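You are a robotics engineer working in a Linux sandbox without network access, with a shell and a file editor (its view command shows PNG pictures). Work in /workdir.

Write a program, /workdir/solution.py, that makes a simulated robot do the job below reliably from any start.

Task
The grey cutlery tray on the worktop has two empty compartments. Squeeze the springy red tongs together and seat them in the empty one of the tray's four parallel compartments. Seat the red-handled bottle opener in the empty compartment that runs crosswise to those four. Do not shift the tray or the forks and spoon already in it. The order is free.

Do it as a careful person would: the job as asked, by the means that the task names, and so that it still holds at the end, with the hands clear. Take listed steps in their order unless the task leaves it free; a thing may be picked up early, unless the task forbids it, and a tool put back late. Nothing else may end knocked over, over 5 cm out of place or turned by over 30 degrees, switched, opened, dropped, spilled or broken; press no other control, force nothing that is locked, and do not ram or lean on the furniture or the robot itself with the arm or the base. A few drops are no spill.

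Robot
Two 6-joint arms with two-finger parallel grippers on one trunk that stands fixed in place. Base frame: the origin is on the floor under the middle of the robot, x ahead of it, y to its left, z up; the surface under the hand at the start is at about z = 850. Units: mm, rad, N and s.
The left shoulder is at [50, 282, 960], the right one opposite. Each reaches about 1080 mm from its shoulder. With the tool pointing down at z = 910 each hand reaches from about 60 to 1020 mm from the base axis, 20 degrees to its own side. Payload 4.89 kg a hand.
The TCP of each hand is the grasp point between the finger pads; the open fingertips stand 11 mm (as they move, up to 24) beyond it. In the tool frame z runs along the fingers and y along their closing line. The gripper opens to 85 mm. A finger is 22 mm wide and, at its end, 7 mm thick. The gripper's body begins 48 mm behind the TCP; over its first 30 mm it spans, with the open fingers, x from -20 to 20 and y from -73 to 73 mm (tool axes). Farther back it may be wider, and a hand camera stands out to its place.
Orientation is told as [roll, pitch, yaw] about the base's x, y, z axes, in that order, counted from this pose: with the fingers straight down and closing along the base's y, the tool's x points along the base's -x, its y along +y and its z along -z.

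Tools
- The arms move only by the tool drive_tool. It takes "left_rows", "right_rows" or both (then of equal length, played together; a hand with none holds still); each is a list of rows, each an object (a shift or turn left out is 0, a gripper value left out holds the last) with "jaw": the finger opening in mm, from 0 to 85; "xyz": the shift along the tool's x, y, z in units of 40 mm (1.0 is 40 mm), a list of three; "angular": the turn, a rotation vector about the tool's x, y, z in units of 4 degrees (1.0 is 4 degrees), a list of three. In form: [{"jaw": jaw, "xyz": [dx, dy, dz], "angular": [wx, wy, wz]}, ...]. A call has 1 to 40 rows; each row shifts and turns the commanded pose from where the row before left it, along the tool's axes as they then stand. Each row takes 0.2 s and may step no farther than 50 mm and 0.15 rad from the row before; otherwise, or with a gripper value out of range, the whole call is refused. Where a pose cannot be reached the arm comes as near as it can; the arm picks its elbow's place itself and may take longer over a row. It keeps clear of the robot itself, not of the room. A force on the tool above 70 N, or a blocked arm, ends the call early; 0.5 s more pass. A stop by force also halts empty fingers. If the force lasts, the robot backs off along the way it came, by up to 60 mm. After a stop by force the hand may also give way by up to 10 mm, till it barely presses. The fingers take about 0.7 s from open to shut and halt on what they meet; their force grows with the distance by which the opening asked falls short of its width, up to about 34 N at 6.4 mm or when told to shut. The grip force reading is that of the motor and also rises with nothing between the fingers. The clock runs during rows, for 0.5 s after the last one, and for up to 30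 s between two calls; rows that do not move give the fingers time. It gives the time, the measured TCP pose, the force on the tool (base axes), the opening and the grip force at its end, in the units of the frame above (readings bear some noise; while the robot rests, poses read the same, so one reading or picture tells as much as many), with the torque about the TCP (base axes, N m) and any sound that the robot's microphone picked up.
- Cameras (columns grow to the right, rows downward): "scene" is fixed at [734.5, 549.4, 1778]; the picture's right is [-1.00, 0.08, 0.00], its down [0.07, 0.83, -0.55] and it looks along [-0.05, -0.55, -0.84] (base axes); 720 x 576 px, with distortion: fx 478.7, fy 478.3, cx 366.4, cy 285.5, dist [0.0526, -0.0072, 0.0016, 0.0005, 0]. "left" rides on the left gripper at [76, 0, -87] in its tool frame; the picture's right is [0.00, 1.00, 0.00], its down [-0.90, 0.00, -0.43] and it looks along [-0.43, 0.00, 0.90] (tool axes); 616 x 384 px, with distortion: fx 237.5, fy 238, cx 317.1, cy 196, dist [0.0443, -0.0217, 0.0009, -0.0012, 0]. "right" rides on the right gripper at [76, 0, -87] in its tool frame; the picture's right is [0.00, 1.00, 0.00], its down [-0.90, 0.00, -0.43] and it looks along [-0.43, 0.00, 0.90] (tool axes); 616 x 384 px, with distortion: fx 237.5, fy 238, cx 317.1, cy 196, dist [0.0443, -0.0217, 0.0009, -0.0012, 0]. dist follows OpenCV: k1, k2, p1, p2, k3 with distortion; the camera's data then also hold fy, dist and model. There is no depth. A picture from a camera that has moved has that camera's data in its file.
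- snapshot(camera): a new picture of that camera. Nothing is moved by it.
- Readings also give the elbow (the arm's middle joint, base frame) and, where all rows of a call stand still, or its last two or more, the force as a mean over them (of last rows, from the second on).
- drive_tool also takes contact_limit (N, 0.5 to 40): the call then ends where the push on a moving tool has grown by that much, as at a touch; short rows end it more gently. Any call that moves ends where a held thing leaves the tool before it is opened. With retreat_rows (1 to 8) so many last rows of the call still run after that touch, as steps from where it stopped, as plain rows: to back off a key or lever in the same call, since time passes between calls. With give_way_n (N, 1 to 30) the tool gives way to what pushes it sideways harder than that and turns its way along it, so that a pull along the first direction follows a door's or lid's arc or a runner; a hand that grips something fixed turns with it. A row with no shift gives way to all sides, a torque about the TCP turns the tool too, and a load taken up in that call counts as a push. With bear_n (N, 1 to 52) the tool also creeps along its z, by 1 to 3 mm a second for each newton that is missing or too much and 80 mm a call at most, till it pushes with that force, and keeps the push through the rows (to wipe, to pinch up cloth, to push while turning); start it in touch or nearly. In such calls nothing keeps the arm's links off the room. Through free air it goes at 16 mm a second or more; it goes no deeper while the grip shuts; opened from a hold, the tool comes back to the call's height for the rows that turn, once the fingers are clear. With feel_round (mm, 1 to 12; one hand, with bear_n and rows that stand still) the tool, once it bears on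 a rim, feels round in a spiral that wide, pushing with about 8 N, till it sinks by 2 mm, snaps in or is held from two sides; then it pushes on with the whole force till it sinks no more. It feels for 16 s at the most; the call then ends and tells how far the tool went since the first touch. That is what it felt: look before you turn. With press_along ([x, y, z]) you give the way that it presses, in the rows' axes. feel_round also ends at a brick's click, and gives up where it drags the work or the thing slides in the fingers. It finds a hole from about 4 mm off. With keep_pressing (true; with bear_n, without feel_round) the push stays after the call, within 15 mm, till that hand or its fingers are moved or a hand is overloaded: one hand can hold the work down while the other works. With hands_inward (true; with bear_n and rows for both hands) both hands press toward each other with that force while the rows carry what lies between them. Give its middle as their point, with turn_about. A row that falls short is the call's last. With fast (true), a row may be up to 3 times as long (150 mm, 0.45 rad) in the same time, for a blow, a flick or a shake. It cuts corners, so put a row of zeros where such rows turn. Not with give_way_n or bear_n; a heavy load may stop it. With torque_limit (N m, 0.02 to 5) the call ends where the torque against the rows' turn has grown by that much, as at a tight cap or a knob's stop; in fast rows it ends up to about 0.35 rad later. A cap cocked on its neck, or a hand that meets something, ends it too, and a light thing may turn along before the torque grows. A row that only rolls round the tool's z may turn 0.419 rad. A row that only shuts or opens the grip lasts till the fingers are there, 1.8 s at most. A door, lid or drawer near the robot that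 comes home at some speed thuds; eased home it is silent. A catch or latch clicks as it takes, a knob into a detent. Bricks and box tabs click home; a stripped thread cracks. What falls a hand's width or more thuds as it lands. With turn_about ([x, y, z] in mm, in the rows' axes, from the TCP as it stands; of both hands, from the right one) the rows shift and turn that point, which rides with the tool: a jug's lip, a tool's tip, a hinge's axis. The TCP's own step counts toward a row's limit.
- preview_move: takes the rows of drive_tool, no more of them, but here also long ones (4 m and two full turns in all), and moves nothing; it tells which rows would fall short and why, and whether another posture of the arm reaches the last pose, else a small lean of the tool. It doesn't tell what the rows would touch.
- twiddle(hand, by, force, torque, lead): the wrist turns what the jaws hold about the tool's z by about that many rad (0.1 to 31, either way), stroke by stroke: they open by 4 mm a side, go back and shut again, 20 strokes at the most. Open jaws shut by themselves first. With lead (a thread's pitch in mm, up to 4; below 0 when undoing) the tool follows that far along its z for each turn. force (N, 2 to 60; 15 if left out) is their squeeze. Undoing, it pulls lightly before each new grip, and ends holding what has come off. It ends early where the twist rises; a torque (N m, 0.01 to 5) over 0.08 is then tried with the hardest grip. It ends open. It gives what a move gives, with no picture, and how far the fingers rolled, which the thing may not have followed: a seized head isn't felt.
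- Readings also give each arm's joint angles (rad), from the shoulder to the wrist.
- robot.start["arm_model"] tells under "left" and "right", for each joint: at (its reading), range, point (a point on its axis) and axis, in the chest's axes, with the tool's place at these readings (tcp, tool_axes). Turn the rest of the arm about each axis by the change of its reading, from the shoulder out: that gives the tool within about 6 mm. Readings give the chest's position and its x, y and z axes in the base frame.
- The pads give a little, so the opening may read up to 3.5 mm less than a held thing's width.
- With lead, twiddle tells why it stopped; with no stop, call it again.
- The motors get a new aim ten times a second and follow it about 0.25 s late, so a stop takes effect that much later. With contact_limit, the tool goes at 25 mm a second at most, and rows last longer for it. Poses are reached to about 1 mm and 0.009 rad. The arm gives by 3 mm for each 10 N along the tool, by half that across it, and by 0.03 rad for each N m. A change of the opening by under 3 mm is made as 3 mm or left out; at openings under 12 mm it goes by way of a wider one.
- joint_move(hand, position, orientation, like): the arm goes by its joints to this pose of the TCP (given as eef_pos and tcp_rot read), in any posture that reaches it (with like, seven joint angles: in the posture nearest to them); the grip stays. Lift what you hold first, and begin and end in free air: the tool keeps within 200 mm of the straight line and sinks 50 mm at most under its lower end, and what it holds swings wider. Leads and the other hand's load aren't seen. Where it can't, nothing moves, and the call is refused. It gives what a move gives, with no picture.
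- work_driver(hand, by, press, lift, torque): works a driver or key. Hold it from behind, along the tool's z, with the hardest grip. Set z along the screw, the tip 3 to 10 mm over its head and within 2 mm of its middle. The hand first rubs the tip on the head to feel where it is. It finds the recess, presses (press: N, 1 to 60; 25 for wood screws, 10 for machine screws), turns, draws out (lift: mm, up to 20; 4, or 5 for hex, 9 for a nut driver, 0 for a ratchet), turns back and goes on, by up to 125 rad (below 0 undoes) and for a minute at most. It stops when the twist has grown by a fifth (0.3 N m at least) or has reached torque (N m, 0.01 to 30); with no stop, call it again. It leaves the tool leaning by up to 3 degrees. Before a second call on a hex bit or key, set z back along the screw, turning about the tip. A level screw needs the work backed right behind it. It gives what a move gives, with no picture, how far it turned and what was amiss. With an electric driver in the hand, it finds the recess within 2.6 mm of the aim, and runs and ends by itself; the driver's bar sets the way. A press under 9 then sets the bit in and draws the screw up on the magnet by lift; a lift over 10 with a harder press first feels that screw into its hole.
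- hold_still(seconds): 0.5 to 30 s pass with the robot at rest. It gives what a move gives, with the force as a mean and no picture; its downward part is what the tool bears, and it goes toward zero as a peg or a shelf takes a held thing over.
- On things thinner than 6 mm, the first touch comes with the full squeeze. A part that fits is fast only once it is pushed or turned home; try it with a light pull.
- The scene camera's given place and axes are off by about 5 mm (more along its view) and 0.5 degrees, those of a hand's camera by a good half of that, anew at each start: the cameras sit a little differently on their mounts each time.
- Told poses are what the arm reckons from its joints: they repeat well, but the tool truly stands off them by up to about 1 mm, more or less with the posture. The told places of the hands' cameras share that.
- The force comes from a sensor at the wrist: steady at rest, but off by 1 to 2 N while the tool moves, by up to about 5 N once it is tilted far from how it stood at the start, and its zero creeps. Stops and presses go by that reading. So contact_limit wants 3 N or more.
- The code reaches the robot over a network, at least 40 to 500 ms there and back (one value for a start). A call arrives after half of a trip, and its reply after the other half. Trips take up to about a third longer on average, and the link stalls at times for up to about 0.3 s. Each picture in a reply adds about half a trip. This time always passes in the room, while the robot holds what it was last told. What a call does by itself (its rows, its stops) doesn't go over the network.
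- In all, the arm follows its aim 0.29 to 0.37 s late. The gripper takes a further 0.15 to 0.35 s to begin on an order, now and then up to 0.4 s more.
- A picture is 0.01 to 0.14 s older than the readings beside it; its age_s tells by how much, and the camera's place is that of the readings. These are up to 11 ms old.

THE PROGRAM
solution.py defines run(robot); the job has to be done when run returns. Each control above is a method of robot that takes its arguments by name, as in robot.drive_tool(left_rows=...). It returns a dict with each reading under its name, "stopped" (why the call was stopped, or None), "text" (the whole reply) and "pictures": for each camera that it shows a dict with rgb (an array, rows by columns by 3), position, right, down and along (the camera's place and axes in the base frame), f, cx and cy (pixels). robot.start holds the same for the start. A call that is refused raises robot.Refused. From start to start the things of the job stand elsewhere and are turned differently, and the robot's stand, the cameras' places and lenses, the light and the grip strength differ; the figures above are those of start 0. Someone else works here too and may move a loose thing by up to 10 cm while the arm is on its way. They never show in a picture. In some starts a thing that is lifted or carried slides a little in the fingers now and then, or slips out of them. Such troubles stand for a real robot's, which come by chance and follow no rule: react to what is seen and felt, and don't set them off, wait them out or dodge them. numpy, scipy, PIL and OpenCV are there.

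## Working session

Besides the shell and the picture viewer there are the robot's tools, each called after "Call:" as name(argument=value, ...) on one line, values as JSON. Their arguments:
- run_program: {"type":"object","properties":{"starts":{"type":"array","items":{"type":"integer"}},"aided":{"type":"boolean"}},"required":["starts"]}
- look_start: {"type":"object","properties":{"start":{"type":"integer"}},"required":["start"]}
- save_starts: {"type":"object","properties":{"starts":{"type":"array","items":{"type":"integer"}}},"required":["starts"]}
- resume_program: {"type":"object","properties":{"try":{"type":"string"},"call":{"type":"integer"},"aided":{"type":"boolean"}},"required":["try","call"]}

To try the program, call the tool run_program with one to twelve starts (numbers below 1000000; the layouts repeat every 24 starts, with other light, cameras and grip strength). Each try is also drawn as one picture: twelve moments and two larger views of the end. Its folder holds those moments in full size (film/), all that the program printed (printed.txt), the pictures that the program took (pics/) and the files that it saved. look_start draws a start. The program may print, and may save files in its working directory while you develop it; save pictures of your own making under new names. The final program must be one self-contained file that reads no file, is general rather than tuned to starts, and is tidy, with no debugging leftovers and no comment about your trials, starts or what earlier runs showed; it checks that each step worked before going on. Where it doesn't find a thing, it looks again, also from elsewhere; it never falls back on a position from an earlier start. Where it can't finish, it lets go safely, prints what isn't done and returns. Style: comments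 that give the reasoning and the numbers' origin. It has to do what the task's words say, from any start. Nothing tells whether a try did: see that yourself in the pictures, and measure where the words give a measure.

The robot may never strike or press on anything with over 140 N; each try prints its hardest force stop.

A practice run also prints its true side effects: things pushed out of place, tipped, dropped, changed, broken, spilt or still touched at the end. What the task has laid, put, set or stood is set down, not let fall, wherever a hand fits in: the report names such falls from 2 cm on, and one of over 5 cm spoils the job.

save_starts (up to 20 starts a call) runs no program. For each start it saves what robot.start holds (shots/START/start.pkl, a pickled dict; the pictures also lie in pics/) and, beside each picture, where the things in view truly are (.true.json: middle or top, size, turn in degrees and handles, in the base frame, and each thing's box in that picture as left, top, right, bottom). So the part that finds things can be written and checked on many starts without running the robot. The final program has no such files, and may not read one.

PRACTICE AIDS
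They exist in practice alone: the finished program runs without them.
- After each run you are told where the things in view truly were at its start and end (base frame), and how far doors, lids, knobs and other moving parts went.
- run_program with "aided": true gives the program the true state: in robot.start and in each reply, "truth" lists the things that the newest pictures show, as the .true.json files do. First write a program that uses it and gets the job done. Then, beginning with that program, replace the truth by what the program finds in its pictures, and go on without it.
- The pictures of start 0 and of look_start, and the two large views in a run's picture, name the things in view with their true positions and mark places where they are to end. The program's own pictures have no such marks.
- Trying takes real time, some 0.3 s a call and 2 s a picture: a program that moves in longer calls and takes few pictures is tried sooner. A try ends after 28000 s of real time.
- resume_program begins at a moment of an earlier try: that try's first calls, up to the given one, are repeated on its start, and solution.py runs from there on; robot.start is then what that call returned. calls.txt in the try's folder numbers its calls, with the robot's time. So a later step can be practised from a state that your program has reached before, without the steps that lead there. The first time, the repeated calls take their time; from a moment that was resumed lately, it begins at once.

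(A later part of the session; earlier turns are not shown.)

Call:
run_program(starts=[184,185,186,187,188,189,190,191,192,193,194,195])

```text
start 184: the program ran to its end; ended at 248 s after 96 calls; force stops 0; side effects: none; picture: runs/053_start184/film.png
truly, at the start (base frame, mm): tongs middle [615.0, -236.0, 865.0], turned 0.0 degrees; cutlery tray top [677.0, -122.0, 854.0], turned -90.0 degrees; bottle opener middle [562.0, 213.0, 862.0], turned 161.0 degrees; cutlery tray top [848.0, -20.0, 854.0], turned -90.0 degrees; tumbler middle [715.0, -340.0, 896.0], turned -90.0 degrees; toaster cancel button middle [825.0, -340.0, 888.0], slid to -0.0 (shut 0.0, open 2.0); fork middle [665.0, 96.0, 865.0], turned 0.0 degrees; toaster browning dial middle [821.0, -400.0, 888.0], turned to 100.0 degrees (shut 0.0, open 250.0); mug middle [725.0, -510.0, 897.0], turned -110.0 degrees; fork middle [687.0, 68.0, 865.0], turned 0.0 degrees; fork middle [659.0, 0.0, 865.0], turned 0.0 degrees; toaster lever middle [931.0, -370.0, 976.0], slid to -0.0 (shut 0.0, open 76.0); fork middle [695.0, 28.0, 865.0], turned 0.0 degrees; cutlery tray middle [710.0, -20.0, 875.0], turned -90.0 degrees; cereal bowl middle [760.0, 270.0, 884.0], turned -90.0 degrees; spoon middle [665.0, -53.0, 863.0], turned 2.0 degrees
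truly, at the end (base frame, mm): tongs middle [678.0, -109.0, 869.0], turned -1.0 degrees; cutlery tray top [678.0, -121.0, 854.0], turned -90.0 degrees; bottle opener middle [834.0, 31.0, 866.0], turned -84.0 degrees; cutlery tray top [849.0, -19.0, 854.0], turned -90.0 degrees; mug middle [725.0, -510.0, 897.0], turned -110.0 degrees; sponge middle [730.0, 430.0, 866.0]; tumbler middle [715.0, -340.0, 896.0], turned -90.0 degrees; slice of bread middle [709.0, 660.0, 863.0]; side plate middle [710.0, 660.0, 860.0], turned -90.0 degrees; mug middle [730.0, -690.0, 897.0], turned -75.0 degrees; cereal bowl middle [760.0, 270.0, 884.0], turned -90.0 degrees; toaster browning dial middle [821.0, -400.0, 888.0], turned to 100.0 degrees (shut 0.0, open 250.0); toaster cancel button middle [825.0, -340.0, 888.0], slid to -0.0 (shut 0.0, open 2.0)
truly, parts that move: toaster cancel button slides from 0 (shut) to 2 (open) mm: -0 at the start, -0 to -0 on the way, -0 at the end; toaster browning dial turns from 0 (shut) to 250 (open) degrees: 100 at the start, 100 to 100 on the way, 100 at the end; toaster lever slides from 0 (shut) to 76 (open) mm: -0 at the start, -0 to -0 on the way, -0 at the end
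Looking again: the left arm was stopped: stopped in row 5 (left hand): the held thing left the tool; the commanded pose is now the measured one.
Looking again: something was in the way to the bottle opener.
tongs: seated
bottle opener: seated

start 185: the program ran to its end; ended at 277 s after 104 calls; force stops 0; side effects: none; picture: runs/053_start185/film.png
truly, at the start (base frame, mm): tongs middle [553.0, -311.0, 865.0], turned -58.0 degrees; cutlery tray top [727.0, -72.0, 854.0], turned -90.0 degrees; bottle opener middle [534.0, 376.0, 862.0], turned -62.0 degrees; cutlery tray top [898.0, 30.0, 854.0], turned -90.0 degrees; tumbler middle [765.0, -290.0, 896.0], turned -90.0 degrees; fork middle [715.0, 146.0, 865.0], turned 0.0 degrees; cereal bowl middle [810.0, 320.0, 884.0], turned -90.0 degrees; fork middle [737.0, 118.0, 865.0], turned 0.0 degrees; spoon middle [715.0, -3.0, 863.0], turned 2.0 degrees; fork middle [709.0, 50.0, 865.0], turned 0.0 degrees; mug middle [775.0, -460.0, 897.0], turned -110.0 degrees
truly, at the end (base frame, mm): tongs middle [728.0, -59.0, 869.0], turned -1.0 degrees; cutlery tray top [728.0, -71.0, 854.0], turned -90.0 degrees; bottle opener middle [898.0, 55.0, 866.0], turned -90.0 degrees; cutlery tray top [899.0, 31.0, 854.0], turned -90.0 degrees; mug middle [775.0, -460.0, 897.0], turned -110.0 degrees; sponge middle [780.0, 480.0, 866.0]; mug middle [780.0, -640.0, 897.0], turned -75.0 degrees; tumbler middle [765.0, -290.0, 896.0], turned -90.0 degrees; cereal bowl middle [810.0, 320.0, 884.0], turned -90.0 degrees; slice of bread middle [759.0, 710.0, 863.0]
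truly, parts that move: toaster cancel button slides from 0 (shut) to 2 (open) mm: -0 at the start, -0 to -0 on the way, -0 at the end; toaster browning dial turns from 0 (shut) to 250 (open) degrees: 100 at the start, 100 to 100 on the way, 100 at the end; top right drawer slides from 0 (shut) to 400 (open) mm: 0 at the start, 0 to 0 on the way, 0 at the end; toaster lever slides from 0 (shut) to 76 (open) mm: -0 at the start, -0 to -0 on the way, -0 at the end; top left drawer slides from 0 (shut) to 400 (open) mm: 0 at the start, 0 to 0 on the way, 0 at the end; dial turns from 0 (shut) to 355 (open) degrees: 0 at the start, 0 to 0 on the way, 0 at the end
Looking again: the tongs no longer lay where seen.
tongs: seated
bottle opener: seated

start 186: the program ran to its end; ended at 245 s after 87 calls; force stops 0; side effects: none; picture: runs/053_start186/film.png
truly, at the start (base frame, mm): tongs middle [461.0, -390.0, 865.0], turned 65.0 degrees; cutlery tray top [677.0, -172.0, 854.0], turned -90.0 degrees; bottle opener middle [538.0, 317.0, 862.0], turned 22.0 degrees; cutlery tray top [848.0, -70.0, 854.0], turned -90.0 degrees; cereal bowl middle [760.0, 220.0, 884.0], turned -90.0 degrees; fork middle [665.0, 46.0, 865.0], turned 0.0 degrees; fork middle [687.0, 18.0, 865.0], turned 0.0 degrees; sponge middle [730.0, 380.0, 866.0]; fork middle [695.0, -22.0, 865.0], turned 0.0 degrees; fork middle [659.0, -50.0, 865.0], turned 0.0 degrees; tumbler middle [715.0, -390.0, 896.0], turned -90.0 degrees; cutlery tray middle [710.0, -70.0, 875.0], turned -90.0 degrees; dish brush middle [885.0, 240.0, 870.0], turned -87.0 degrees; spoon middle [665.0, -103.0, 863.0], turned 2.0 degrees; toaster cancel button middle [825.0, -390.0, 888.0],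 slid to -0.0 (shut 0.0, open 2.0); top left drawer middle [642.0, 278.0, 689.0], slid to 0.0 (shut 0.0, open 400.0)
truly, at the end (base frame, mm): tongs middle [676.0, -184.0, 869.0], turned 176.0 degrees; cutlery tray top [676.0, -172.0, 854.0], turned -90.0 degrees; bottle opener middle [846.0, -58.0, 866.0], turned -90.0 degrees; cutlery tray top [847.0, -70.0, 854.0], turned -90.0 degrees; tumbler middle [715.0, -390.0, 896.0], turned -90.0 degrees; mug middle [725.0, -560.0, 897.0], turned -110.0 degrees; sponge middle [730.0, 380.0, 866.0]; slice of bread middle [709.0, 610.0, 863.0]; side plate middle [710.0, 610.0, 860.0], turned -90.0 degrees; toaster browning dial middle [821.0, -450.0, 888.0], turned to 100.0 degrees (shut 0.0, open 250.0); toaster cancel button middle [825.0, -390.0, 888.0], slid to -0.0 (shut 0.0, open 2.0); mug middle [730.0, -740.0, 897.0], turned -75.0 degrees; cereal bowl middle [760.0, 220.0, 884.0], turned -90.0 degrees
truly, parts that move: toaster cancel button slides from 0 (shut) to 2 (open) mm: -0 at the start, -0 to -0 on the way, -0 at the end; top left drawer slides from 0 (shut) to 400 (open) mm: 0 at the start, 0 to 0 on the way, 0 at the end; toaster browning dial turns from 0 (shut) to 250 (open) degrees: 100 at the start, 100 to 100 on the way, 100 at the end; toaster lever slides from 0 (shut) to 76 (open) mm: -0 at the start, -0 to -0 on the way, -0 at the end; dial turns from 0 (shut) to 355 (open) degrees: 0 at the start, 0 to 0 on the way, 0 at the end
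tongs: seated
bottle opener: seated

start 187: the program ran to its end; ended at 384 s after 137 calls; force stops 0; side effects: none; picture: runs/053_start187/film.png
truly, at the start (base frame, mm): tongs middle [588.0, -366.0, 865.0], turned 67.0 degrees; cutlery tray top [791.0, 102.0, 854.0], turned 99.0 degrees; bottle opener middle [511.0, 294.0, 862.0], turned -62.0 degrees; cutlery tray top [639.0, -27.0, 854.0], turned 99.0 degrees; tumbler middle [765.0, -290.0, 896.0], turned -90.0 degrees; mug middle [775.0, -460.0, 897.0], turned -110.0 degrees; toaster cancel button middle [875.0, -290.0, 888.0], slid to -0.0 (shut 0.0, open 2.0); toaster browning dial middle [871.0, -350.0, 888.0], turned to 100.0 degrees (shut 0.0, open 250.0); cereal bowl middle [810.0, 320.0, 884.0], turned -90.0 degrees; fork middle [812.0, -87.0, 865.0], turned -171.0 degrees; fork middle [839.0, -111.0, 865.0], turned -171.0 degrees; fork middle [798.0, -49.0, 865.0], turned -171.0 degrees; sponge middle [780.0, 480.0, 866.0]; toaster lever middle [981.0, -320.0, 976.0], slid to -0.0 (shut 0.0, open 76.0); cutlery tray middle [775.0, -4.0, 875.0], turned 99.0 degrees; fork middle [829.0, -15.0, 865.0], turned -171.0 degrees
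truly, at the end (base frame, mm): tongs middle [790.0, 111.0, 869.0], turned 6.0 degrees; cutlery tray top [791.0, 102.0, 854.0], turned 100.0 degrees; bottle opener middle [639.0, -26.0, 866.0], turned -80.0 degrees; cutlery tray top [639.0, -27.0, 854.0], turned 100.0 degrees; mug middle [775.0, -460.0, 897.0], turned -110.0 degrees; sponge middle [780.0, 480.0, 866.0]; mug middle [780.0, -640.0, 897.0], turned -75.0 degrees; tumbler middle [765.0, -290.0, 896.0], turned -90.0 degrees; cereal bowl middle [810.0, 320.0, 884.0], turned -90.0 degrees; slice of bread middle [759.0, 710.0, 863.0]
truly, parts that move: toaster cancel button slides from 0 (shut) to 2 (open) mm: -0 at the start, -0 to -0 on the way, -0 at the end; toaster browning dial turns from 0 (shut) to 250 (open) degrees: 100 at the start, 100 to 100 on the way, 100 at the end; toaster lever slides from 0 (shut) to 76 (open) mm: -0 at the start, -0 to -0 on the way, -0 at the end; kettle switch turns from 0 (shut) to 14 (open) degrees: 0 at the start, 0 to 0 on the way, 0 at the end; top right drawer slides from 0 (shut) to 400 (open) mm: 0 at the start, 0 to 0 on the way, 0 at the end; spray bottle trigger turns from 0 (shut) to 20 (open) degrees: -0 at the start, -0 to -0 on the way, -0 at the end; top left drawer slides from 0 (shut) to 400 (open) mm: 0 at the start, 0 to 0 on the way, 0 at the end
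Looking again: the tongs tipped in the fingers.
Looking again: the tongs tipped in the fingers.
tongs: seated
bottle opener: seated

start 188: the program ran to its end; ended at 479 s after 183 calls; force stops 0; side effects: none; picture: runs/053_start188/film.png
truly, at the start (base frame, mm): tongs middle [513.0, -477.0, 865.0], turned 93.0 degrees; cutlery tray top [570.0, -137.0, 854.0], turned -87.0 degrees; bottle opener middle [625.0, 295.0, 862.0], turned -98.0 degrees; cutlery tray top [736.0, -27.0, 854.0], turned -87.0 degrees; fork middle [548.0, 81.0, 865.0], turned 3.0 degrees; fork middle [571.0, 54.0, 865.0], turned 3.0 degrees; fork middle [546.0, -15.0, 865.0], turned 3.0 degrees; fork middle [581.0, 14.0, 865.0], turned 3.0 degrees; tumbler middle [715.0, -390.0, 896.0], turned -90.0 degrees; cutlery tray middle [598.0, -33.0, 875.0], turned -87.0 degrees; spoon middle [555.0, -68.0, 863.0], turned 5.0 degrees; mug middle [725.0, -560.0, 897.0], turned -110.0 degrees; toaster cancel button middle [825.0, -390.0, 888.0], slid to -0.0 (shut 0.0, open 2.0); toaster browning dial middle [821.0, -450.0, 888.0], turned to 100.0 degrees (shut 0.0, open 250.0); cereal bowl middle [760.0, 220.0, 884.0], turned -90.0 degrees
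truly, at the end (base frame, mm): tongs middle [570.0, -127.0, 869.0], turned -177.0 degrees; cutlery tray top [570.0, -137.0, 854.0], turned -87.0 degrees; bottle opener middle [738.0, -26.0, 866.0], turned -87.0 degrees; cutlery tray top [736.0, -27.0, 854.0], turned -87.0 degrees; tumbler middle [716.0, -390.0, 896.0], turned -91.0 degrees; mug middle [725.0, -560.0, 897.0], turned -110.0 degrees; sponge middle [730.0, 380.0, 866.0]; slice of bread middle [709.0, 610.0, 863.0]; side plate middle [710.0, 610.0, 860.0], turned -90.0 degrees; toaster browning dial middle [821.0, -450.0, 888.0], turned to 100.0 degrees (shut 0.0, open 250.0); toaster cancel button middle [825.0, -390.0, 888.0], slid to -0.0 (shut 0.0, open 2.0); mug middle [730.0, -740.0, 897.0], turned -75.0 degrees; cereal bowl middle [760.0, 220.0, 884.0], turned -90.0 degrees
truly, parts that move: toaster cancel button slides from 0 (shut) to 2 (open) mm: -0 at the start, -0 to -0 on the way, -0 at the end; toaster browning dial turns from 0 (shut) to 250 (open) degrees: 100 at the start, 100 to 100 on the way, 100 at the end; toaster lever slides from 0 (shut) to 76 (open) mm: -0 at the start, -0 to -0 on the way, -0 at the end; kettle switch turns from 0 (shut) to 14 (open) degrees: 0 at the start, 0 to 0 on the way, 0 at the end; top right drawer slides from 0 (shut) to 400 (open) mm: 0 at the start, 0 to 0 on the way, 0 at the end; kettle lid turns from 0 (shut) to 82 (open) degrees: -0 at the start, -0 to -0 on the way, -0 at the end
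Looking again: the tongs tipped in the fingers.
Looking again: the tongs tipped in the fingers.
Looking again: the tongs no longer lay where seen.
tongs: seated
bottle opener: seated

start 189: the program ran to its end; ended at 224 s after 84 calls; force stops 0; side effects: none; picture: runs/053_start189/film.png
truly, at the start (base frame, mm): tongs middle [516.0, -285.0, 865.0], turned 119.0 degrees; cutlery tray top [587.0, 149.0, 854.0], turned 87.0 degrees; bottle opener middle [416.0, 445.0, 862.0], turned 101.0 degrees; cutlery tray top [411.0, 56.0, 854.0], turned 87.0 degrees; fork middle [568.0, -40.0, 865.0], turned 177.0 degrees; fork middle [562.0, 0.0, 865.0], turned 177.0 degrees; fork middle [588.0, -69.0, 865.0], turned 177.0 degrees; sponge middle [680.0, 480.0, 866.0]; cereal bowl middle [710.0, 320.0, 884.0], turned -90.0 degrees; cutlery tray middle [549.0, 49.0, 875.0], turned 87.0 degrees; fork middle [599.0, 27.0, 865.0], turned 177.0 degrees; spoon middle [596.0, 80.0, 863.0], turned 179.0 degrees; tumbler middle [665.0, -290.0, 896.0], turned -90.0 degrees; dish brush middle [835.0, 340.0, 870.0], turned -87.0 degrees; sink plug middle [810.0, 530.0, 863.0], turned -90.0 degrees; top left drawer middle [592.0, 378.0, 689.0], slid to 0.0 (shut 0.0, open 400.0)
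truly, at the end (base frame, mm): tongs middle [589.0, 138.0, 873.0], turned 176.0 degrees; cutlery tray top [588.0, 149.0, 854.0], turned 87.0 degrees; bottle opener middle [412.0, 58.0, 866.0], turned 87.0 degrees; cutlery tray top [412.0, 56.0, 854.0], turned 87.0 degrees; mug middle [675.0, -460.0, 897.0], turned -110.0 degrees; sponge middle [680.0, 480.0, 866.0]; mug middle [680.0, -640.0, 897.0], turned -75.0 degrees; tumbler middle [665.0, -290.0, 896.0], turned -90.0 degrees; cereal bowl middle [710.0, 320.0, 884.0], turned -90.0 degrees; toaster browning dial middle [772.0, -350.0, 888.0], turned to 100.0 degrees (shut 0.0, open 250.0); slice of bread middle [659.0, 710.0, 863.0]; side plate middle [660.0, 710.0, 860.0], turned -90.0 degrees; sink plug middle [810.0, 530.0, 863.0], turned -90.0 degrees; toaster lever middle [881.0, -320.0, 976.0], slid to -0.0 (shut 0.0, open 76.0)
truly, parts that move: top left drawer slides from 0 (shut) to 400 (open) mm: 0 at the start, 0 to 0 on the way, 0 at the end; toaster browning dial turns from 0 (shut) to 250 (open) degrees: 100 at the start, 100 to 100 on the way, 100 at the end; toaster lever slides from 0 (shut) to 76 (open) mm: -0 at the start, -0 to -0 on the way, -0 at the end; toaster cancel button slides from 0 (shut) to 2 (open) mm: -0 at the start, -0 to -0 on the way, -0 at the end; kettle switch turns from 0 (shut) to 14 (open) degrees: 0 at the start, 0 to 0 on the way, 0 at the end
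tongs: seated
bottle opener: seated

start 190: the program ran to its end; ended at 248 s after 85 calls; force stops 0; side effects: none; picture: runs/053_start190/film.png
truly, at the start (base frame, mm): tongs middle [606.0, -523.0, 865.0], turned -94.0 degrees; cutlery tray top [685.0, -28.0, 854.0], turned 54.0 degrees; bottle opener middle [598.0, 273.0, 862.0], turned -95.0 degrees; cutlery tray top [487.0, -12.0, 854.0], turned 54.0 degrees; tumbler middle [715.0, -390.0, 896.0], turned -90.0 degrees; fork middle [568.0, -213.0, 865.0], turned 144.0 degrees; toaster cancel button middle [825.0, -390.0, 888.0], slid to -0.0 (shut 0.0, open 2.0); mug middle [725.0, -560.0, 897.0], turned -110.0 degrees; fork middle [566.0, -177.0, 865.0], turned 144.0 degrees; toaster browning dial middle [821.0, -450.0, 888.0], turned to 100.0 degrees (shut 0.0, open 250.0); fork middle [629.0, -138.0, 865.0], turned 144.0 degrees; fork middle [583.0, -140.0, 865.0], turned 144.0 degrees; toaster lever middle [931.0, -420.0, 976.0], slid to -0.0 (shut 0.0, open 76.0); cutlery tray middle [599.0, -92.0, 875.0], turned 54.0 degrees; spoon middle [655.0, -91.0, 863.0], turned 146.0 degrees; toaster middle [962.0, -420.0, 945.0], turned -90.0 degrees
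truly, at the end (base frame, mm): tongs middle [691.0, -21.0, 870.0], turned -39.0 degrees; cutlery tray top [686.0, -29.0, 854.0], turned 54.0 degrees; bottle opener middle [486.0, -13.0, 866.0], turned -126.0 degrees; cutlery tray top [487.0, -12.0, 854.0], turned 54.0 degrees; tumbler middle [715.0, -390.0, 896.0], turned -90.0 degrees; mug middle [725.0, -560.0, 897.0], turned -110.0 degrees; sponge middle [730.0, 380.0, 866.0]; slice of bread middle [709.0, 610.0, 863.0]; side plate middle [710.0, 610.0, 860.0], turned -90.0 degrees; fork middle [568.0, -213.0, 865.0], turned 144.0 degrees; fork middle [567.0, -177.0, 865.0], turned 144.0 degrees; toaster browning dial middle [821.0, -450.0, 888.0], turned to 100.0 degrees (shut 0.0, open 250.0); toaster cancel button middle [825.0, -390.0, 888.0], slid to -0.0 (shut 0.0, open 2.0); mug middle [730.0, -740.0, 897.0], turned -75.0 degrees; fork middle [584.0, -140.0, 865.0], turned 144.0 degrees; cereal bowl middle [760.0, 220.0, 884.0], turned -90.0 degrees
truly, parts that move: toaster cancel button slides from 0 (shut) to 2 (open) mm: -0 at the start, -0 to -0 on the way, -0 at the end; toaster browning dial turns from 0 (shut) to 250 (open) degrees: 100 at the start, 100 to 100 on the way, 100 at the end; toaster lever slides from 0 (shut) to 76 (open) mm: -0 at the start, -0 to -0 on the way, -0 at the end; top right drawer slides from 0 (shut) to 400 (open) mm: 0 at the start, 0 to 0 on the way, 0 at the end; kettle switch turns from 0 (shut) to 14 (open) degrees: 0 at the start, 0 to 0 on the way, 0 at the end; top left drawer slides from 0 (shut) to 400 (open) mm: 0 at the start, 0 to 0 on the way, 0 at the end
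tongs: seated
bottle opener: seated

start 191: the program ran to its end; ended at 265 s after 99 calls; force stops 0; side effects: none; picture: runs/053_start191/film.png
truly, at the start (base frame, mm): tongs middle [486.0, -425.0, 865.0], turned 96.0 degrees; cutlery tray top [561.0, 133.0, 854.0], turned 85.0 degrees; bottle opener middle [406.0, 399.0, 862.0], turned 66.0 degrees; cutlery tray top [382.0, 47.0, 854.0], turned 85.0 degrees; fork middle [553.0, -86.0, 865.0], turned 175.0 degrees; fork middle [534.0, -56.0, 865.0], turned 175.0 degrees; fork middle [530.0, -15.0, 865.0], turned 175.0 degrees; fork middle [568.0, 9.0, 865.0], turned 175.0 degrees; cutlery tray middle [519.0, 34.0, 875.0], turned 85.0 degrees; tumbler middle [665.0, -290.0, 896.0], turned -90.0 degrees; spoon middle [567.0, 63.0, 863.0], turned 177.0 degrees; cereal bowl middle [710.0, 320.0, 884.0], turned -90.0 degrees; toaster cancel button middle [775.0, -290.0, 888.0], slid to -0.0 (shut 0.0, open 2.0); sponge middle [680.0, 480.0, 866.0]; toaster browning dial middle [772.0, -350.0, 888.0], turned to 100.0 degrees (shut 0.0, open 250.0); toaster lever middle [881.0, -320.0, 976.0], slid to -0.0 (shut 0.0, open 76.0)
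truly, at the end (base frame, mm): tongs middle [560.0, 122.0, 869.0], turned 174.0 degrees; cutlery tray top [561.0, 133.0, 854.0], turned 85.0 degrees; bottle opener middle [383.0, 43.0, 866.0], turned 85.0 degrees; cutlery tray top [381.0, 46.0, 854.0], turned 85.0 degrees; mug middle [675.0, -460.0, 897.0], turned -110.0 degrees; sponge middle [680.0, 480.0, 866.0]; mug middle [680.0, -640.0, 897.0], turned -75.0 degrees; tumbler middle [665.0, -290.0, 896.0], turned -90.0 degrees; cereal bowl middle [710.0, 320.0, 884.0], turned -90.0 degrees; slice of bread middle [659.0, 710.0, 863.0]; side plate middle [660.0, 710.0, 860.0], turned -90.0 degrees; sink plug middle [810.0, 530.0, 863.0], turned -90.0 degrees
truly, parts that move: toaster cancel button slides from 0 (shut) to 2 (open) mm: -0 at the start, -0 to -0 on the way, -0 at the end; toaster browning dial turns from 0 (shut) to 250 (open) degrees: 100 at the start, 100 to 100 on the way, 100 at the end; toaster lever slides from 0 (shut) to 76 (open) mm: -0 at the start, -0 to -0 on the way, -0 at the end; kettle switch turns from 0 (shut) to 14 (open) degrees: 0 at the start, 0 to 0 on the way, 0 at the end; top right drawer slides from 0 (shut) to 400 (open) mm: 0 at the start, 0 to 0 on the way, 0 at the end; top left drawer slides from 0 (shut) to 400 (open) mm: 0 at the start, 0 to 0 on the way, 0 at the end
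Looking again: the right arm was stopped: stopped in row 5 (right hand): the held thing left the tool; the commanded pose is now the measured one.
tongs: seated
bottle opener: seated

start 192: the program ran to its end; ended at 236 s after 85 calls; force stops 0; side effects: none; picture: runs/053_start192/film.png
truly, at the start (base frame, mm): tongs middle [622.0, -396.0, 865.0], turned 111.0 degrees; bottle opener middle [625.0, 356.0, 862.0], turned -98.0 degrees; cutlery tray top [638.0, -6.0, 854.0], turned 79.0 degrees; cereal bowl middle [810.0, 270.0, 884.0], turned -90.0 degrees; sponge middle [780.0, 430.0, 866.0]; fork middle [779.0, -123.0, 865.0], turned 169.0 degrees; tumbler middle [765.0, -340.0, 896.0], turned -90.0 degrees; fork middle [795.0, -155.0, 865.0], turned 169.0 degrees; fork middle [779.0, -82.0, 865.0], turned 169.0 degrees; cutlery tray middle [773.0, -32.0, 875.0], turned 79.0 degrees; fork middle [819.0, -62.0, 865.0], turned 169.0 degrees; dish brush middle [935.0, 290.0, 870.0], turned -87.0 degrees; spoon middle [823.0, -8.0, 863.0], turned 171.0 degrees; top left drawer middle [692.0, 328.0, 689.0], slid to 0.0 (shut 0.0, open 400.0); toaster cancel button middle [875.0, -340.0, 888.0], slid to -0.0 (shut 0.0, open 2.0); sink plug middle [910.0, 480.0, 863.0], turned -90.0 degrees
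truly, at the end (base frame, mm): tongs middle [826.0, 71.0, 869.0], turned -14.0 degrees; cutlery tray top [824.0, 62.0, 854.0], turned 79.0 degrees; bottle opener middle [637.0, -3.0, 866.0], turned -101.0 degrees; cutlery tray top [637.0, -6.0, 854.0], turned 79.0 degrees; mug middle [775.0, -510.0, 897.0], turned -110.0 degrees; tumbler middle [765.0, -340.0, 896.0], turned -90.0 degrees; sponge middle [780.0, 430.0, 866.0]; slice of bread middle [759.0, 660.0, 863.0]; side plate middle [760.0, 660.0, 860.0], turned -90.0 degrees; mug middle [780.0, -690.0, 897.0], turned -75.0 degrees
truly, parts that move: top left drawer slides from 0 (shut) to 400 (open) mm: 0 at the start, 0 to 0 on the way, 0 at the end; toaster cancel button slides from 0 (shut) to 2 (open) mm: -0 at the start, -0 to -0 on the way, -0 at the end; toaster browning dial turns from 0 (shut) to 250 (open) degrees: 100 at the start, 100 to 100 on the way, 100 at the end; toaster lever slides from 0 (shut) to 76 (open) mm: -0 at the start, -0 to -0 on the way, -0 at the end; kettle switch turns from 0 (shut) to 14 (open) degrees: 0 at the start, 0 to 0 on the way, 0 at the end
tongs: seated
bottle opener: seated

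start 193: the program ran to its end; ended at 267 s after 106 calls; force stops 0; side effects: none; picture: runs/053_start193/film.png
truly, at the start (base frame, mm): tongs middle [698.0, -251.0, 865.0], turned 0.0 degrees; cutlery tray top [649.0, 65.0, 854.0], turned 87.0 degrees; bottle opener middle [547.0, 262.0, 862.0], turned -102.0 degrees; cutlery tray top [472.0, -27.0, 854.0], turned 87.0 degrees; fork middle [628.0, -124.0, 865.0], turned 177.0 degrees; fork middle [648.0, -154.0, 865.0], turned 177.0 degrees; fork middle [622.0, -84.0, 865.0], turned 177.0 degrees; cutlery tray middle [610.0, -35.0, 875.0], turned 87.0 degrees; fork middle [660.0, -58.0, 865.0], turned 177.0 degrees; spoon middle [657.0, -5.0, 863.0], turned 179.0 degrees; cereal bowl middle [760.0, 220.0, 884.0], turned -90.0 degrees; sponge middle [730.0, 380.0, 866.0]; tumbler middle [715.0, -390.0, 896.0], turned -90.0 degrees; dish brush middle [885.0, 240.0, 870.0], turned -87.0 degrees
truly, at the end (base frame, mm): tongs middle [650.0, 74.0, 869.0], turned -6.0 degrees; cutlery tray top [649.0, 65.0, 854.0], turned 87.0 degrees; bottle opener middle [471.0, -30.0, 866.0], turned -93.0 degrees; cutlery tray top [472.0, -27.0, 854.0], turned 87.0 degrees; tumbler middle [715.0, -390.0, 896.0], turned -90.0 degrees; mug middle [725.0, -560.0, 897.0], turned -110.0 degrees; sponge middle [730.0, 380.0, 866.0]; slice of bread middle [709.0, 610.0, 863.0]; side plate middle [710.0, 610.0, 860.0], turned -90.0 degrees; toaster browning dial middle [821.0, -450.0, 888.0], turned to 100.0 degrees (shut 0.0, open 250.0); toaster cancel button middle [825.0, -390.0, 888.0], slid to -0.0 (shut 0.0, open 2.0); mug middle [730.0, -740.0, 897.0], turned -75.0 degrees; fork middle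 [648.0, -154.0, 865.0], turned 177.0 degrees; cereal bowl middle [760.0, 220.0, 884.0], turned -90.0 degrees
truly, parts that move: toaster cancel button slides from 0 (shut) to 2 (open) mm: -0 at the start, -0 to -0 on the way, -0 at the end; toaster browning dial turns from 0 (shut) to 250 (open) degrees: 100 at the start, 100 to 100 on the way, 100 at the end; toaster lever slides from 0 (shut) to 76 (open) mm: -0 at the start, -0 to -0 on the way, -0 at the end
Looking again: the bottle opener no longer lay where seen.
tongs: seated
bottle opener: seated

start 194: the program ran to its end; ended at 235 s after 86 calls; force stops 0; side effects: none; picture: runs/053_start194/film.png
truly, at the start (base frame, mm): tongs middle [453.0, -273.0, 865.0], turned -146.0 degrees; cutlery tray top [627.0, -122.0, 854.0], turned -90.0 degrees; bottle opener middle [520.0, 408.0, 862.0], turned 14.0 degrees; cutlery tray top [798.0, -20.0, 854.0], turned -90.0 degrees; tumbler middle [665.0, -340.0, 896.0], turned -90.0 degrees; cereal bowl middle [710.0, 270.0, 884.0], turned -90.0 degrees; fork middle [615.0, 96.0, 865.0], turned 0.0 degrees; spoon middle [615.0, -53.0, 863.0], turned 2.0 degrees; sponge middle [680.0, 430.0, 866.0]; toaster cancel button middle [775.0, -340.0, 888.0], slid to -0.0 (shut 0.0, open 2.0); fork middle [637.0, 68.0, 865.0], turned 0.0 degrees; cutlery tray middle [660.0, -20.0, 875.0], turned -90.0 degrees; fork middle [609.0, 0.0, 865.0], turned 0.0 degrees; mug middle [675.0, -510.0, 897.0], turned -110.0 degrees; toaster browning dial middle [771.0, -400.0, 888.0], turned to 100.0 degrees (shut 0.0, open 250.0); fork middle [645.0, 28.0, 865.0], turned 0.0 degrees
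truly, at the end (base frame, mm): tongs middle [627.0, -130.0, 869.0], turned 177.0 degrees; cutlery tray top [627.0, -122.0, 854.0], turned -90.0 degrees; bottle opener middle [801.0, -20.0, 866.0], turned -89.0 degrees; cutlery tray top [798.0, -20.0, 854.0], turned -90.0 degrees; mug middle [675.0, -510.0, 897.0], turned -110.0 degrees; sponge middle [680.0, 430.0, 866.0]; tumbler middle [665.0, -340.0, 896.0], turned -90.0 degrees; mug middle [680.0, -690.0, 897.0], turned -75.0 degrees; slice of bread middle [659.0, 660.0, 863.0]; side plate middle [660.0, 660.0, 860.0], turned -90.0 degrees; toaster browning dial middle [771.0, -400.0, 888.0], turned to 100.0 degrees (shut 0.0, open 250.0); cereal bowl middle [710.0, 270.0, 884.0], turned -90.0 degrees; toaster cancel button middle [775.0, -340.0, 888.0], slid to -0.0 (shut 0.0, open 2.0); sink plug middle [810.0, 480.0, 863.0], turned -90.0 degrees; toaster lever middle [881.0, -370.0, 976.0], slid to -0.0 (shut 0.0, open 76.0)
truly, parts that move: toaster cancel button slides from 0 (shut) to 2 (open) mm: -0 at the start, -0 to -0 on the way, -0 at the end; toaster browning dial turns from 0 (shut) to 250 (open) degrees: 100 at the start, 100 to 100 on the way, 100 at the end; toaster lever slides from 0 (shut) to 76 (open) mm: -0 at the start, -0 to -0 on the way, -0 at the end; dial turns from 0 (shut) to 355 (open) degrees: 0 at the start, 0 to 0 on the way, 0 at the end; spray bottle trigger turns from 0 (shut) to 20 (open) degrees: -0 at the start, -0 to -0 on the way, -0 at the end
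tongs: seated
bottle opener: seated

start 195: the program ran to its end; ended at 251 s after 86 calls; force stops 0; side effects: none; picture: runs/053_start195/film.png
truly, at the start (base frame, mm): tongs middle [525.0, -363.0, 865.0], turned -16.0 degrees; cutlery tray top [613.0, 112.0, 854.0], turned 99.0 degrees; bottle opener middle [456.0, 419.0, 862.0], turned -71.0 degrees; cutlery tray top [460.0, -15.0, 854.0], turned 99.0 degrees; fork middle [658.0, -102.0, 865.0], turned -171.0 degrees; fork middle [632.0, -78.0, 865.0], turned -171.0 degrees; fork middle [618.0, -39.0, 865.0], turned -171.0 degrees; tumbler middle [715.0, -340.0, 896.0], turned -90.0 degrees; cutlery tray middle [596.0, 6.0, 875.0], turned 99.0 degrees; fork middle [649.0, -6.0, 865.0], turned -171.0 degrees; cereal bowl middle [760.0, 270.0, 884.0], turned -90.0 degrees; spoon middle [635.0, 45.0, 863.0], turned -169.0 degrees; sponge middle [730.0, 430.0, 866.0]; toaster cancel button middle [825.0, -340.0, 888.0], slid to -0.0 (shut 0.0, open 2.0)
truly, at the end (base frame, mm): tongs middle [610.0, 123.0, 869.0], turned 5.0 degrees; cutlery tray top [612.0, 111.0, 854.0], turned 99.0 degrees; bottle opener middle [455.0, -4.0, 866.0], turned -80.0 degrees; cutlery tray top [458.0, -15.0, 854.0], turned 99.0 degrees; mug middle [725.0, -510.0, 897.0], turned -110.0 degrees; sponge middle [730.0, 430.0, 866.0]; tumbler middle [715.0, -340.0, 896.0], turned -90.0 degrees; slice of bread middle [709.0, 660.0, 863.0]; mug middle [730.0, -690.0, 897.0], turned -75.0 degrees; side plate middle [710.0, 660.0, 860.0], turned -90.0 degrees; toaster browning dial middle [821.0, -400.0, 888.0], turned to 100.0 degrees (shut 0.0, open 250.0); cereal bowl middle [760.0, 270.0, 884.0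], turned -90.0 degrees; toaster cancel button middle [825.0, -340.0, 888.0], slid to -0.0 (shut 0.0, open 2.0)
truly, parts that move: toaster cancel button slides from 0 (shut) to 2 (open) mm: -0 at the start, -0 to -0 on the way, -0 at the end; toaster browning dial turns from 0 (shut) to 250 (open) degrees: 100 at the start, 100 to 100 on the way, 100 at the end; top right drawer slides from 0 (shut) to 400 (open) mm: 0 at the start, 0 to 0 on the way, 0 at the end; toaster lever slides from 0 (shut) to 76 (open) mm: -0 at the start, -0 to -0 on the way, -0 at the end; top left drawer slides from 0 (shut) to 400 (open) mm: 0 at the start, 0 to 0 on the way, 0 at the end
tongs: seated
bottle opener: seated
```

View /workdir/runs/053_start184/film.png

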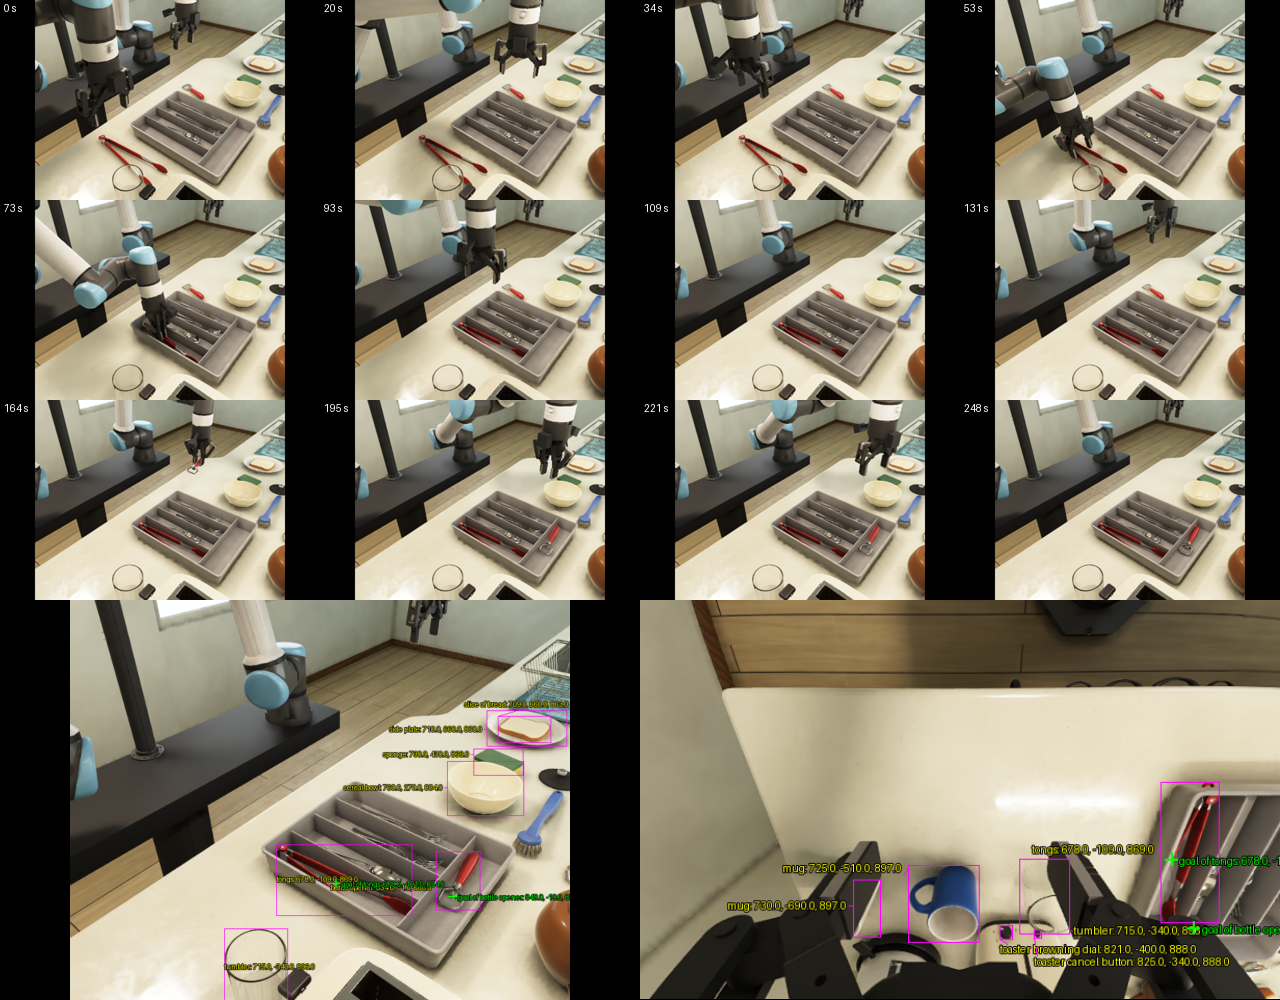

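View /workdir/runs/053_start188/film.png

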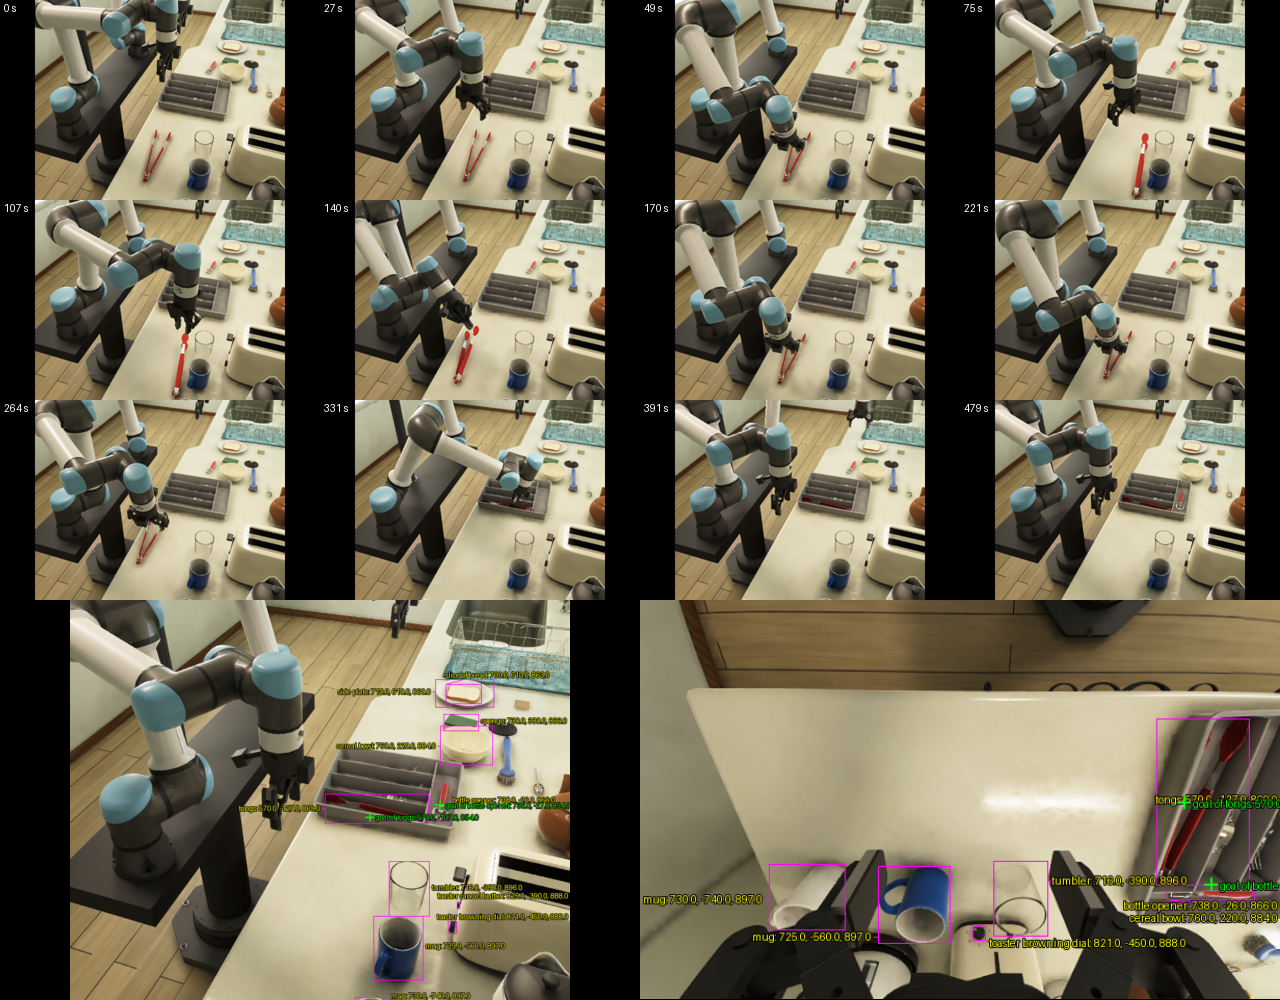

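```bash
cd /workdir/runs; ls 053_start184 053_start184/film; sed -n 55,96p 053_start184/calls.txt | tr '\n' ';'; ls 053_start184/pics | grep png | tr '\n' ' '
```

```text
053_start184:
calls.txt
film
film.png
pics
printed.txt
solution.py

053_start184/film:
00_0s.png
01_20s.png
02_34s.png
03_53s.png
04_73s.png
05_93s.png
06_109s.png
07_131s.png
08_164s.png
09_195s.png
10_221s.png
11_248s.png
55 135.5 s drive_tool;56 135.6 s snapshot;57 143.5 s drive_tool;58 147.7 s drive_tool;59 147.8 s snapshot;60 154.5 s drive_tool;61 154.7 s snapshot;62 156.8 s drive_tool;63 158.6 s drive_tool;64 164.0 s drive_tool;65 167.9 s drive_tool;66 168.1 s snapshot;67 169.7 s drive_tool;68 172.7 s drive_tool;69 174.4 s drive_tool;70 177.2 s drive_tool;71 179.2 s drive_tool;72 179.3 s snapshot;73 183.2 s drive_tool;74 183.3 s snapshot;75 187.1 s drive_tool;76 187.3 s snapshot;77 194.7 s drive_tool;78 203.0 s drive_tool;79 203.2 s snapshot;80 208.0 s drive_tool;81 210.6 s drive_tool;82 212.3 s drive_tool;83 214.7 s drive_tool;84 217.0 s drive_tool;85 217.2 s snapshot;86 221.0 s drive_tool;87 221.2 s snapshot;88 225.1 s drive_tool;89 225.2 s snapshot;90 230.6 s drive_tool;91 230.7 s snapshot;92 234.5 s drive_tool;93 234.7 s snapshot;94 238.6 s drive_tool;95 238.7 s snapshot;96 247.5 s drive_tool;000_left.png 000_right.png 000_scene.png 006_right.png 008_right.png 011_right.png 014_right.png 016_right.png 019_right.png 024_right.png 027_right.png 030_right.png 033_right.png 035_right.png 036_right.png 039_right.png 052_right.png 054_right.png 057_right.png 063_left.png 065_left.png 068_left.png 070_left.png 073_left.png 075_left.png 079_left.png 082_left.png 088_left.png 095_left.png 098_left.png 100_left.png 104_left.png 111_left.png 114_left.png 116_left.png 118_left.png 121_left.png 123_left.png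 
```

```bash
cd /workdir/runs/053_start188; sed -n 14,40p calls.txt | tr '\n' ';'; ls pics | grep png | head -24 | tr '\n' ' '; cat printed.txt
```

```text
14 34.7 s snapshot;15 41.9 s drive_tool;16 48.6 s drive_tool;17 48.7 s snapshot;18 55.4 s drive_tool;19 55.4 s snapshot;20 58.7 s drive_tool;21 61.2 s drive_tool;22 61.3 s snapshot;23 61.6 s snapshot;24 63.2 s drive_tool;25 66.1 s drive_tool;26 68.6 s drive_tool;27 71.1 s drive_tool;28 71.2 s snapshot;29 75.0 s drive_tool;30 75.1 s snapshot;31 78.9 s drive_tool;32 79.0 s snapshot;33 89.1 s drive_tool;34 89.2 s snapshot;35 93.0 s drive_tool;36 93.0 s snapshot;37 96.8 s drive_tool;38 96.9 s snapshot;39 107.0 s drive_tool;40 114.9 s drive_tool;000_left.png 000_right.png 000_scene.png 006_right.png 008_right.png 011_right.png 014_right.png 016_right.png 019_right.png 024_right.png 027_right.png 031_right.png 032_right.png 038_right.png 041_right.png 043_right.png 046_right.png 048_right.png 051_right.png 056_right.png 059_right.png 073_right.png 075_right.png 078_right.png Looking again: the tongs tipped in the fingers.
Looking again: the tongs tipped in the fingers.
Looking again: the tongs no longer lay where seen.
tongs: seated
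bottle opener: seated
```

```bash
cd /workdir/runs/053_start188/pics; python3 -c "
import cv2,numpy as np
ims=[cv2.imread(f'{n:03d}_right.png') for n in (24,27,31,32,38,41)]
cv2.imwrite('/workdir/dev/m0.png',np.vstack([np.hstack(ims[i:i+2]) for i in (0,2,4)]))"
```

```text
(no output)
```

View /workdir/dev/m0.png

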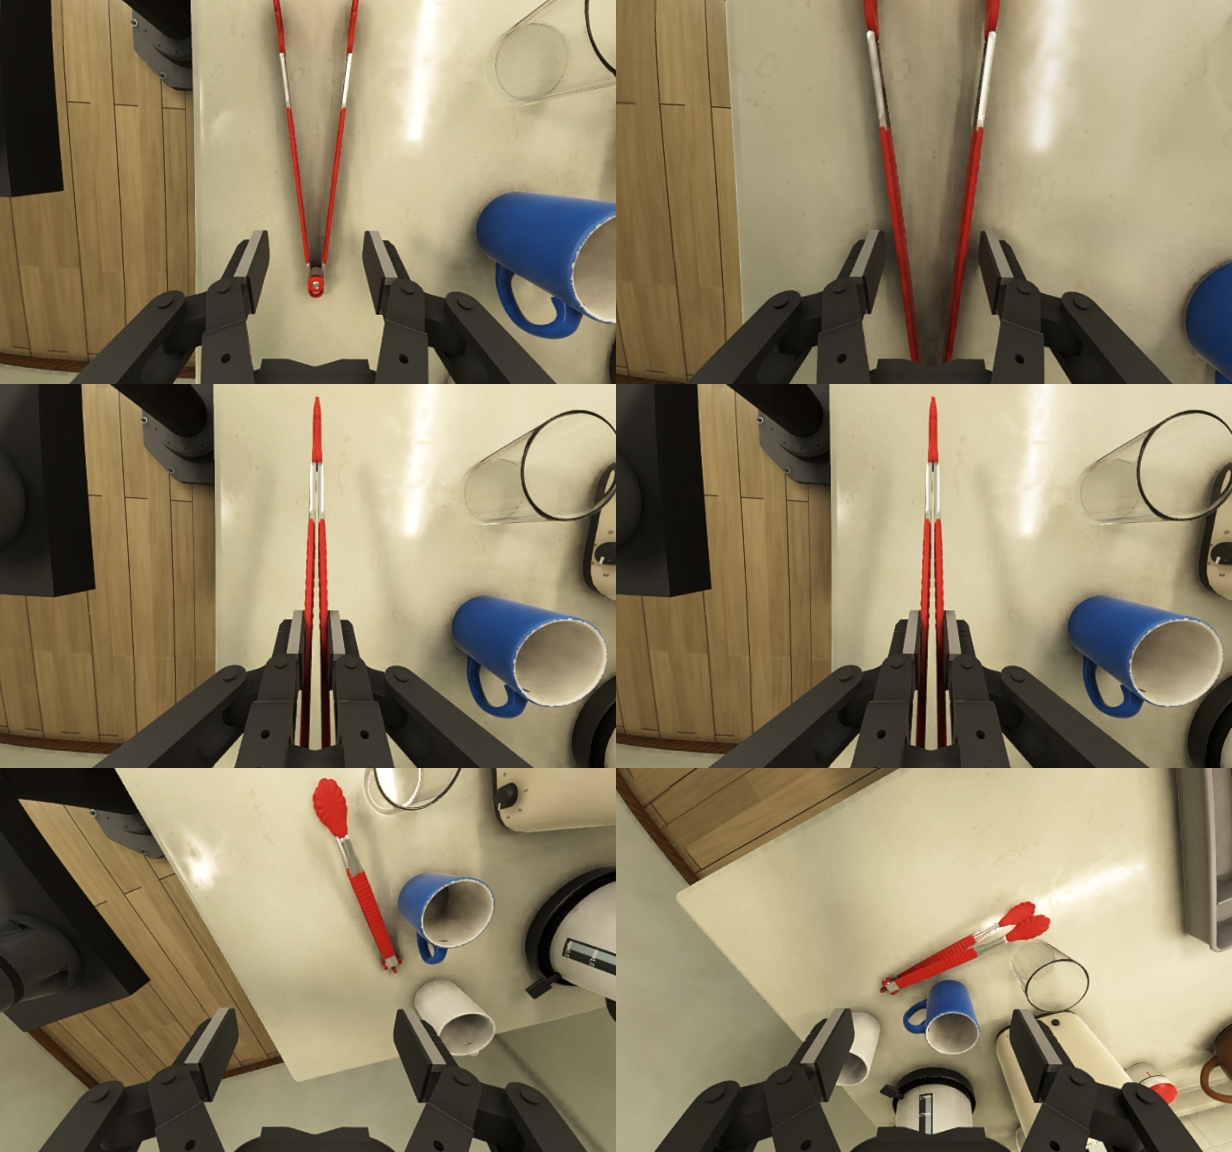

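```bash
cd /workdir/runs; python3 -c "
import cv2,numpy as np,glob
ims=[]
for s in range(184,196):
    p=sorted(glob.glob(f'053_start{s}/pics/*_right.png')+glob.glob(f'053_start{s}/pics/*_left.png'))[-2]
    im=cv2.resize(cv2.imread(p),(462,288));cv2.putText(im,str(s),(5,280),0,0.8,(0,255,255),2);ims.append(im)
cv2.imwrite('/workdir/dev/m0.png',np.vstack([np.hstack(ims[i:i+3]) for i in range(0,12,3)]))"; cmp /workdir/solution.py 053_start195/solution.py && echo "solution.py is the file that ran"
```

```text
solution.py is the file that ran
```

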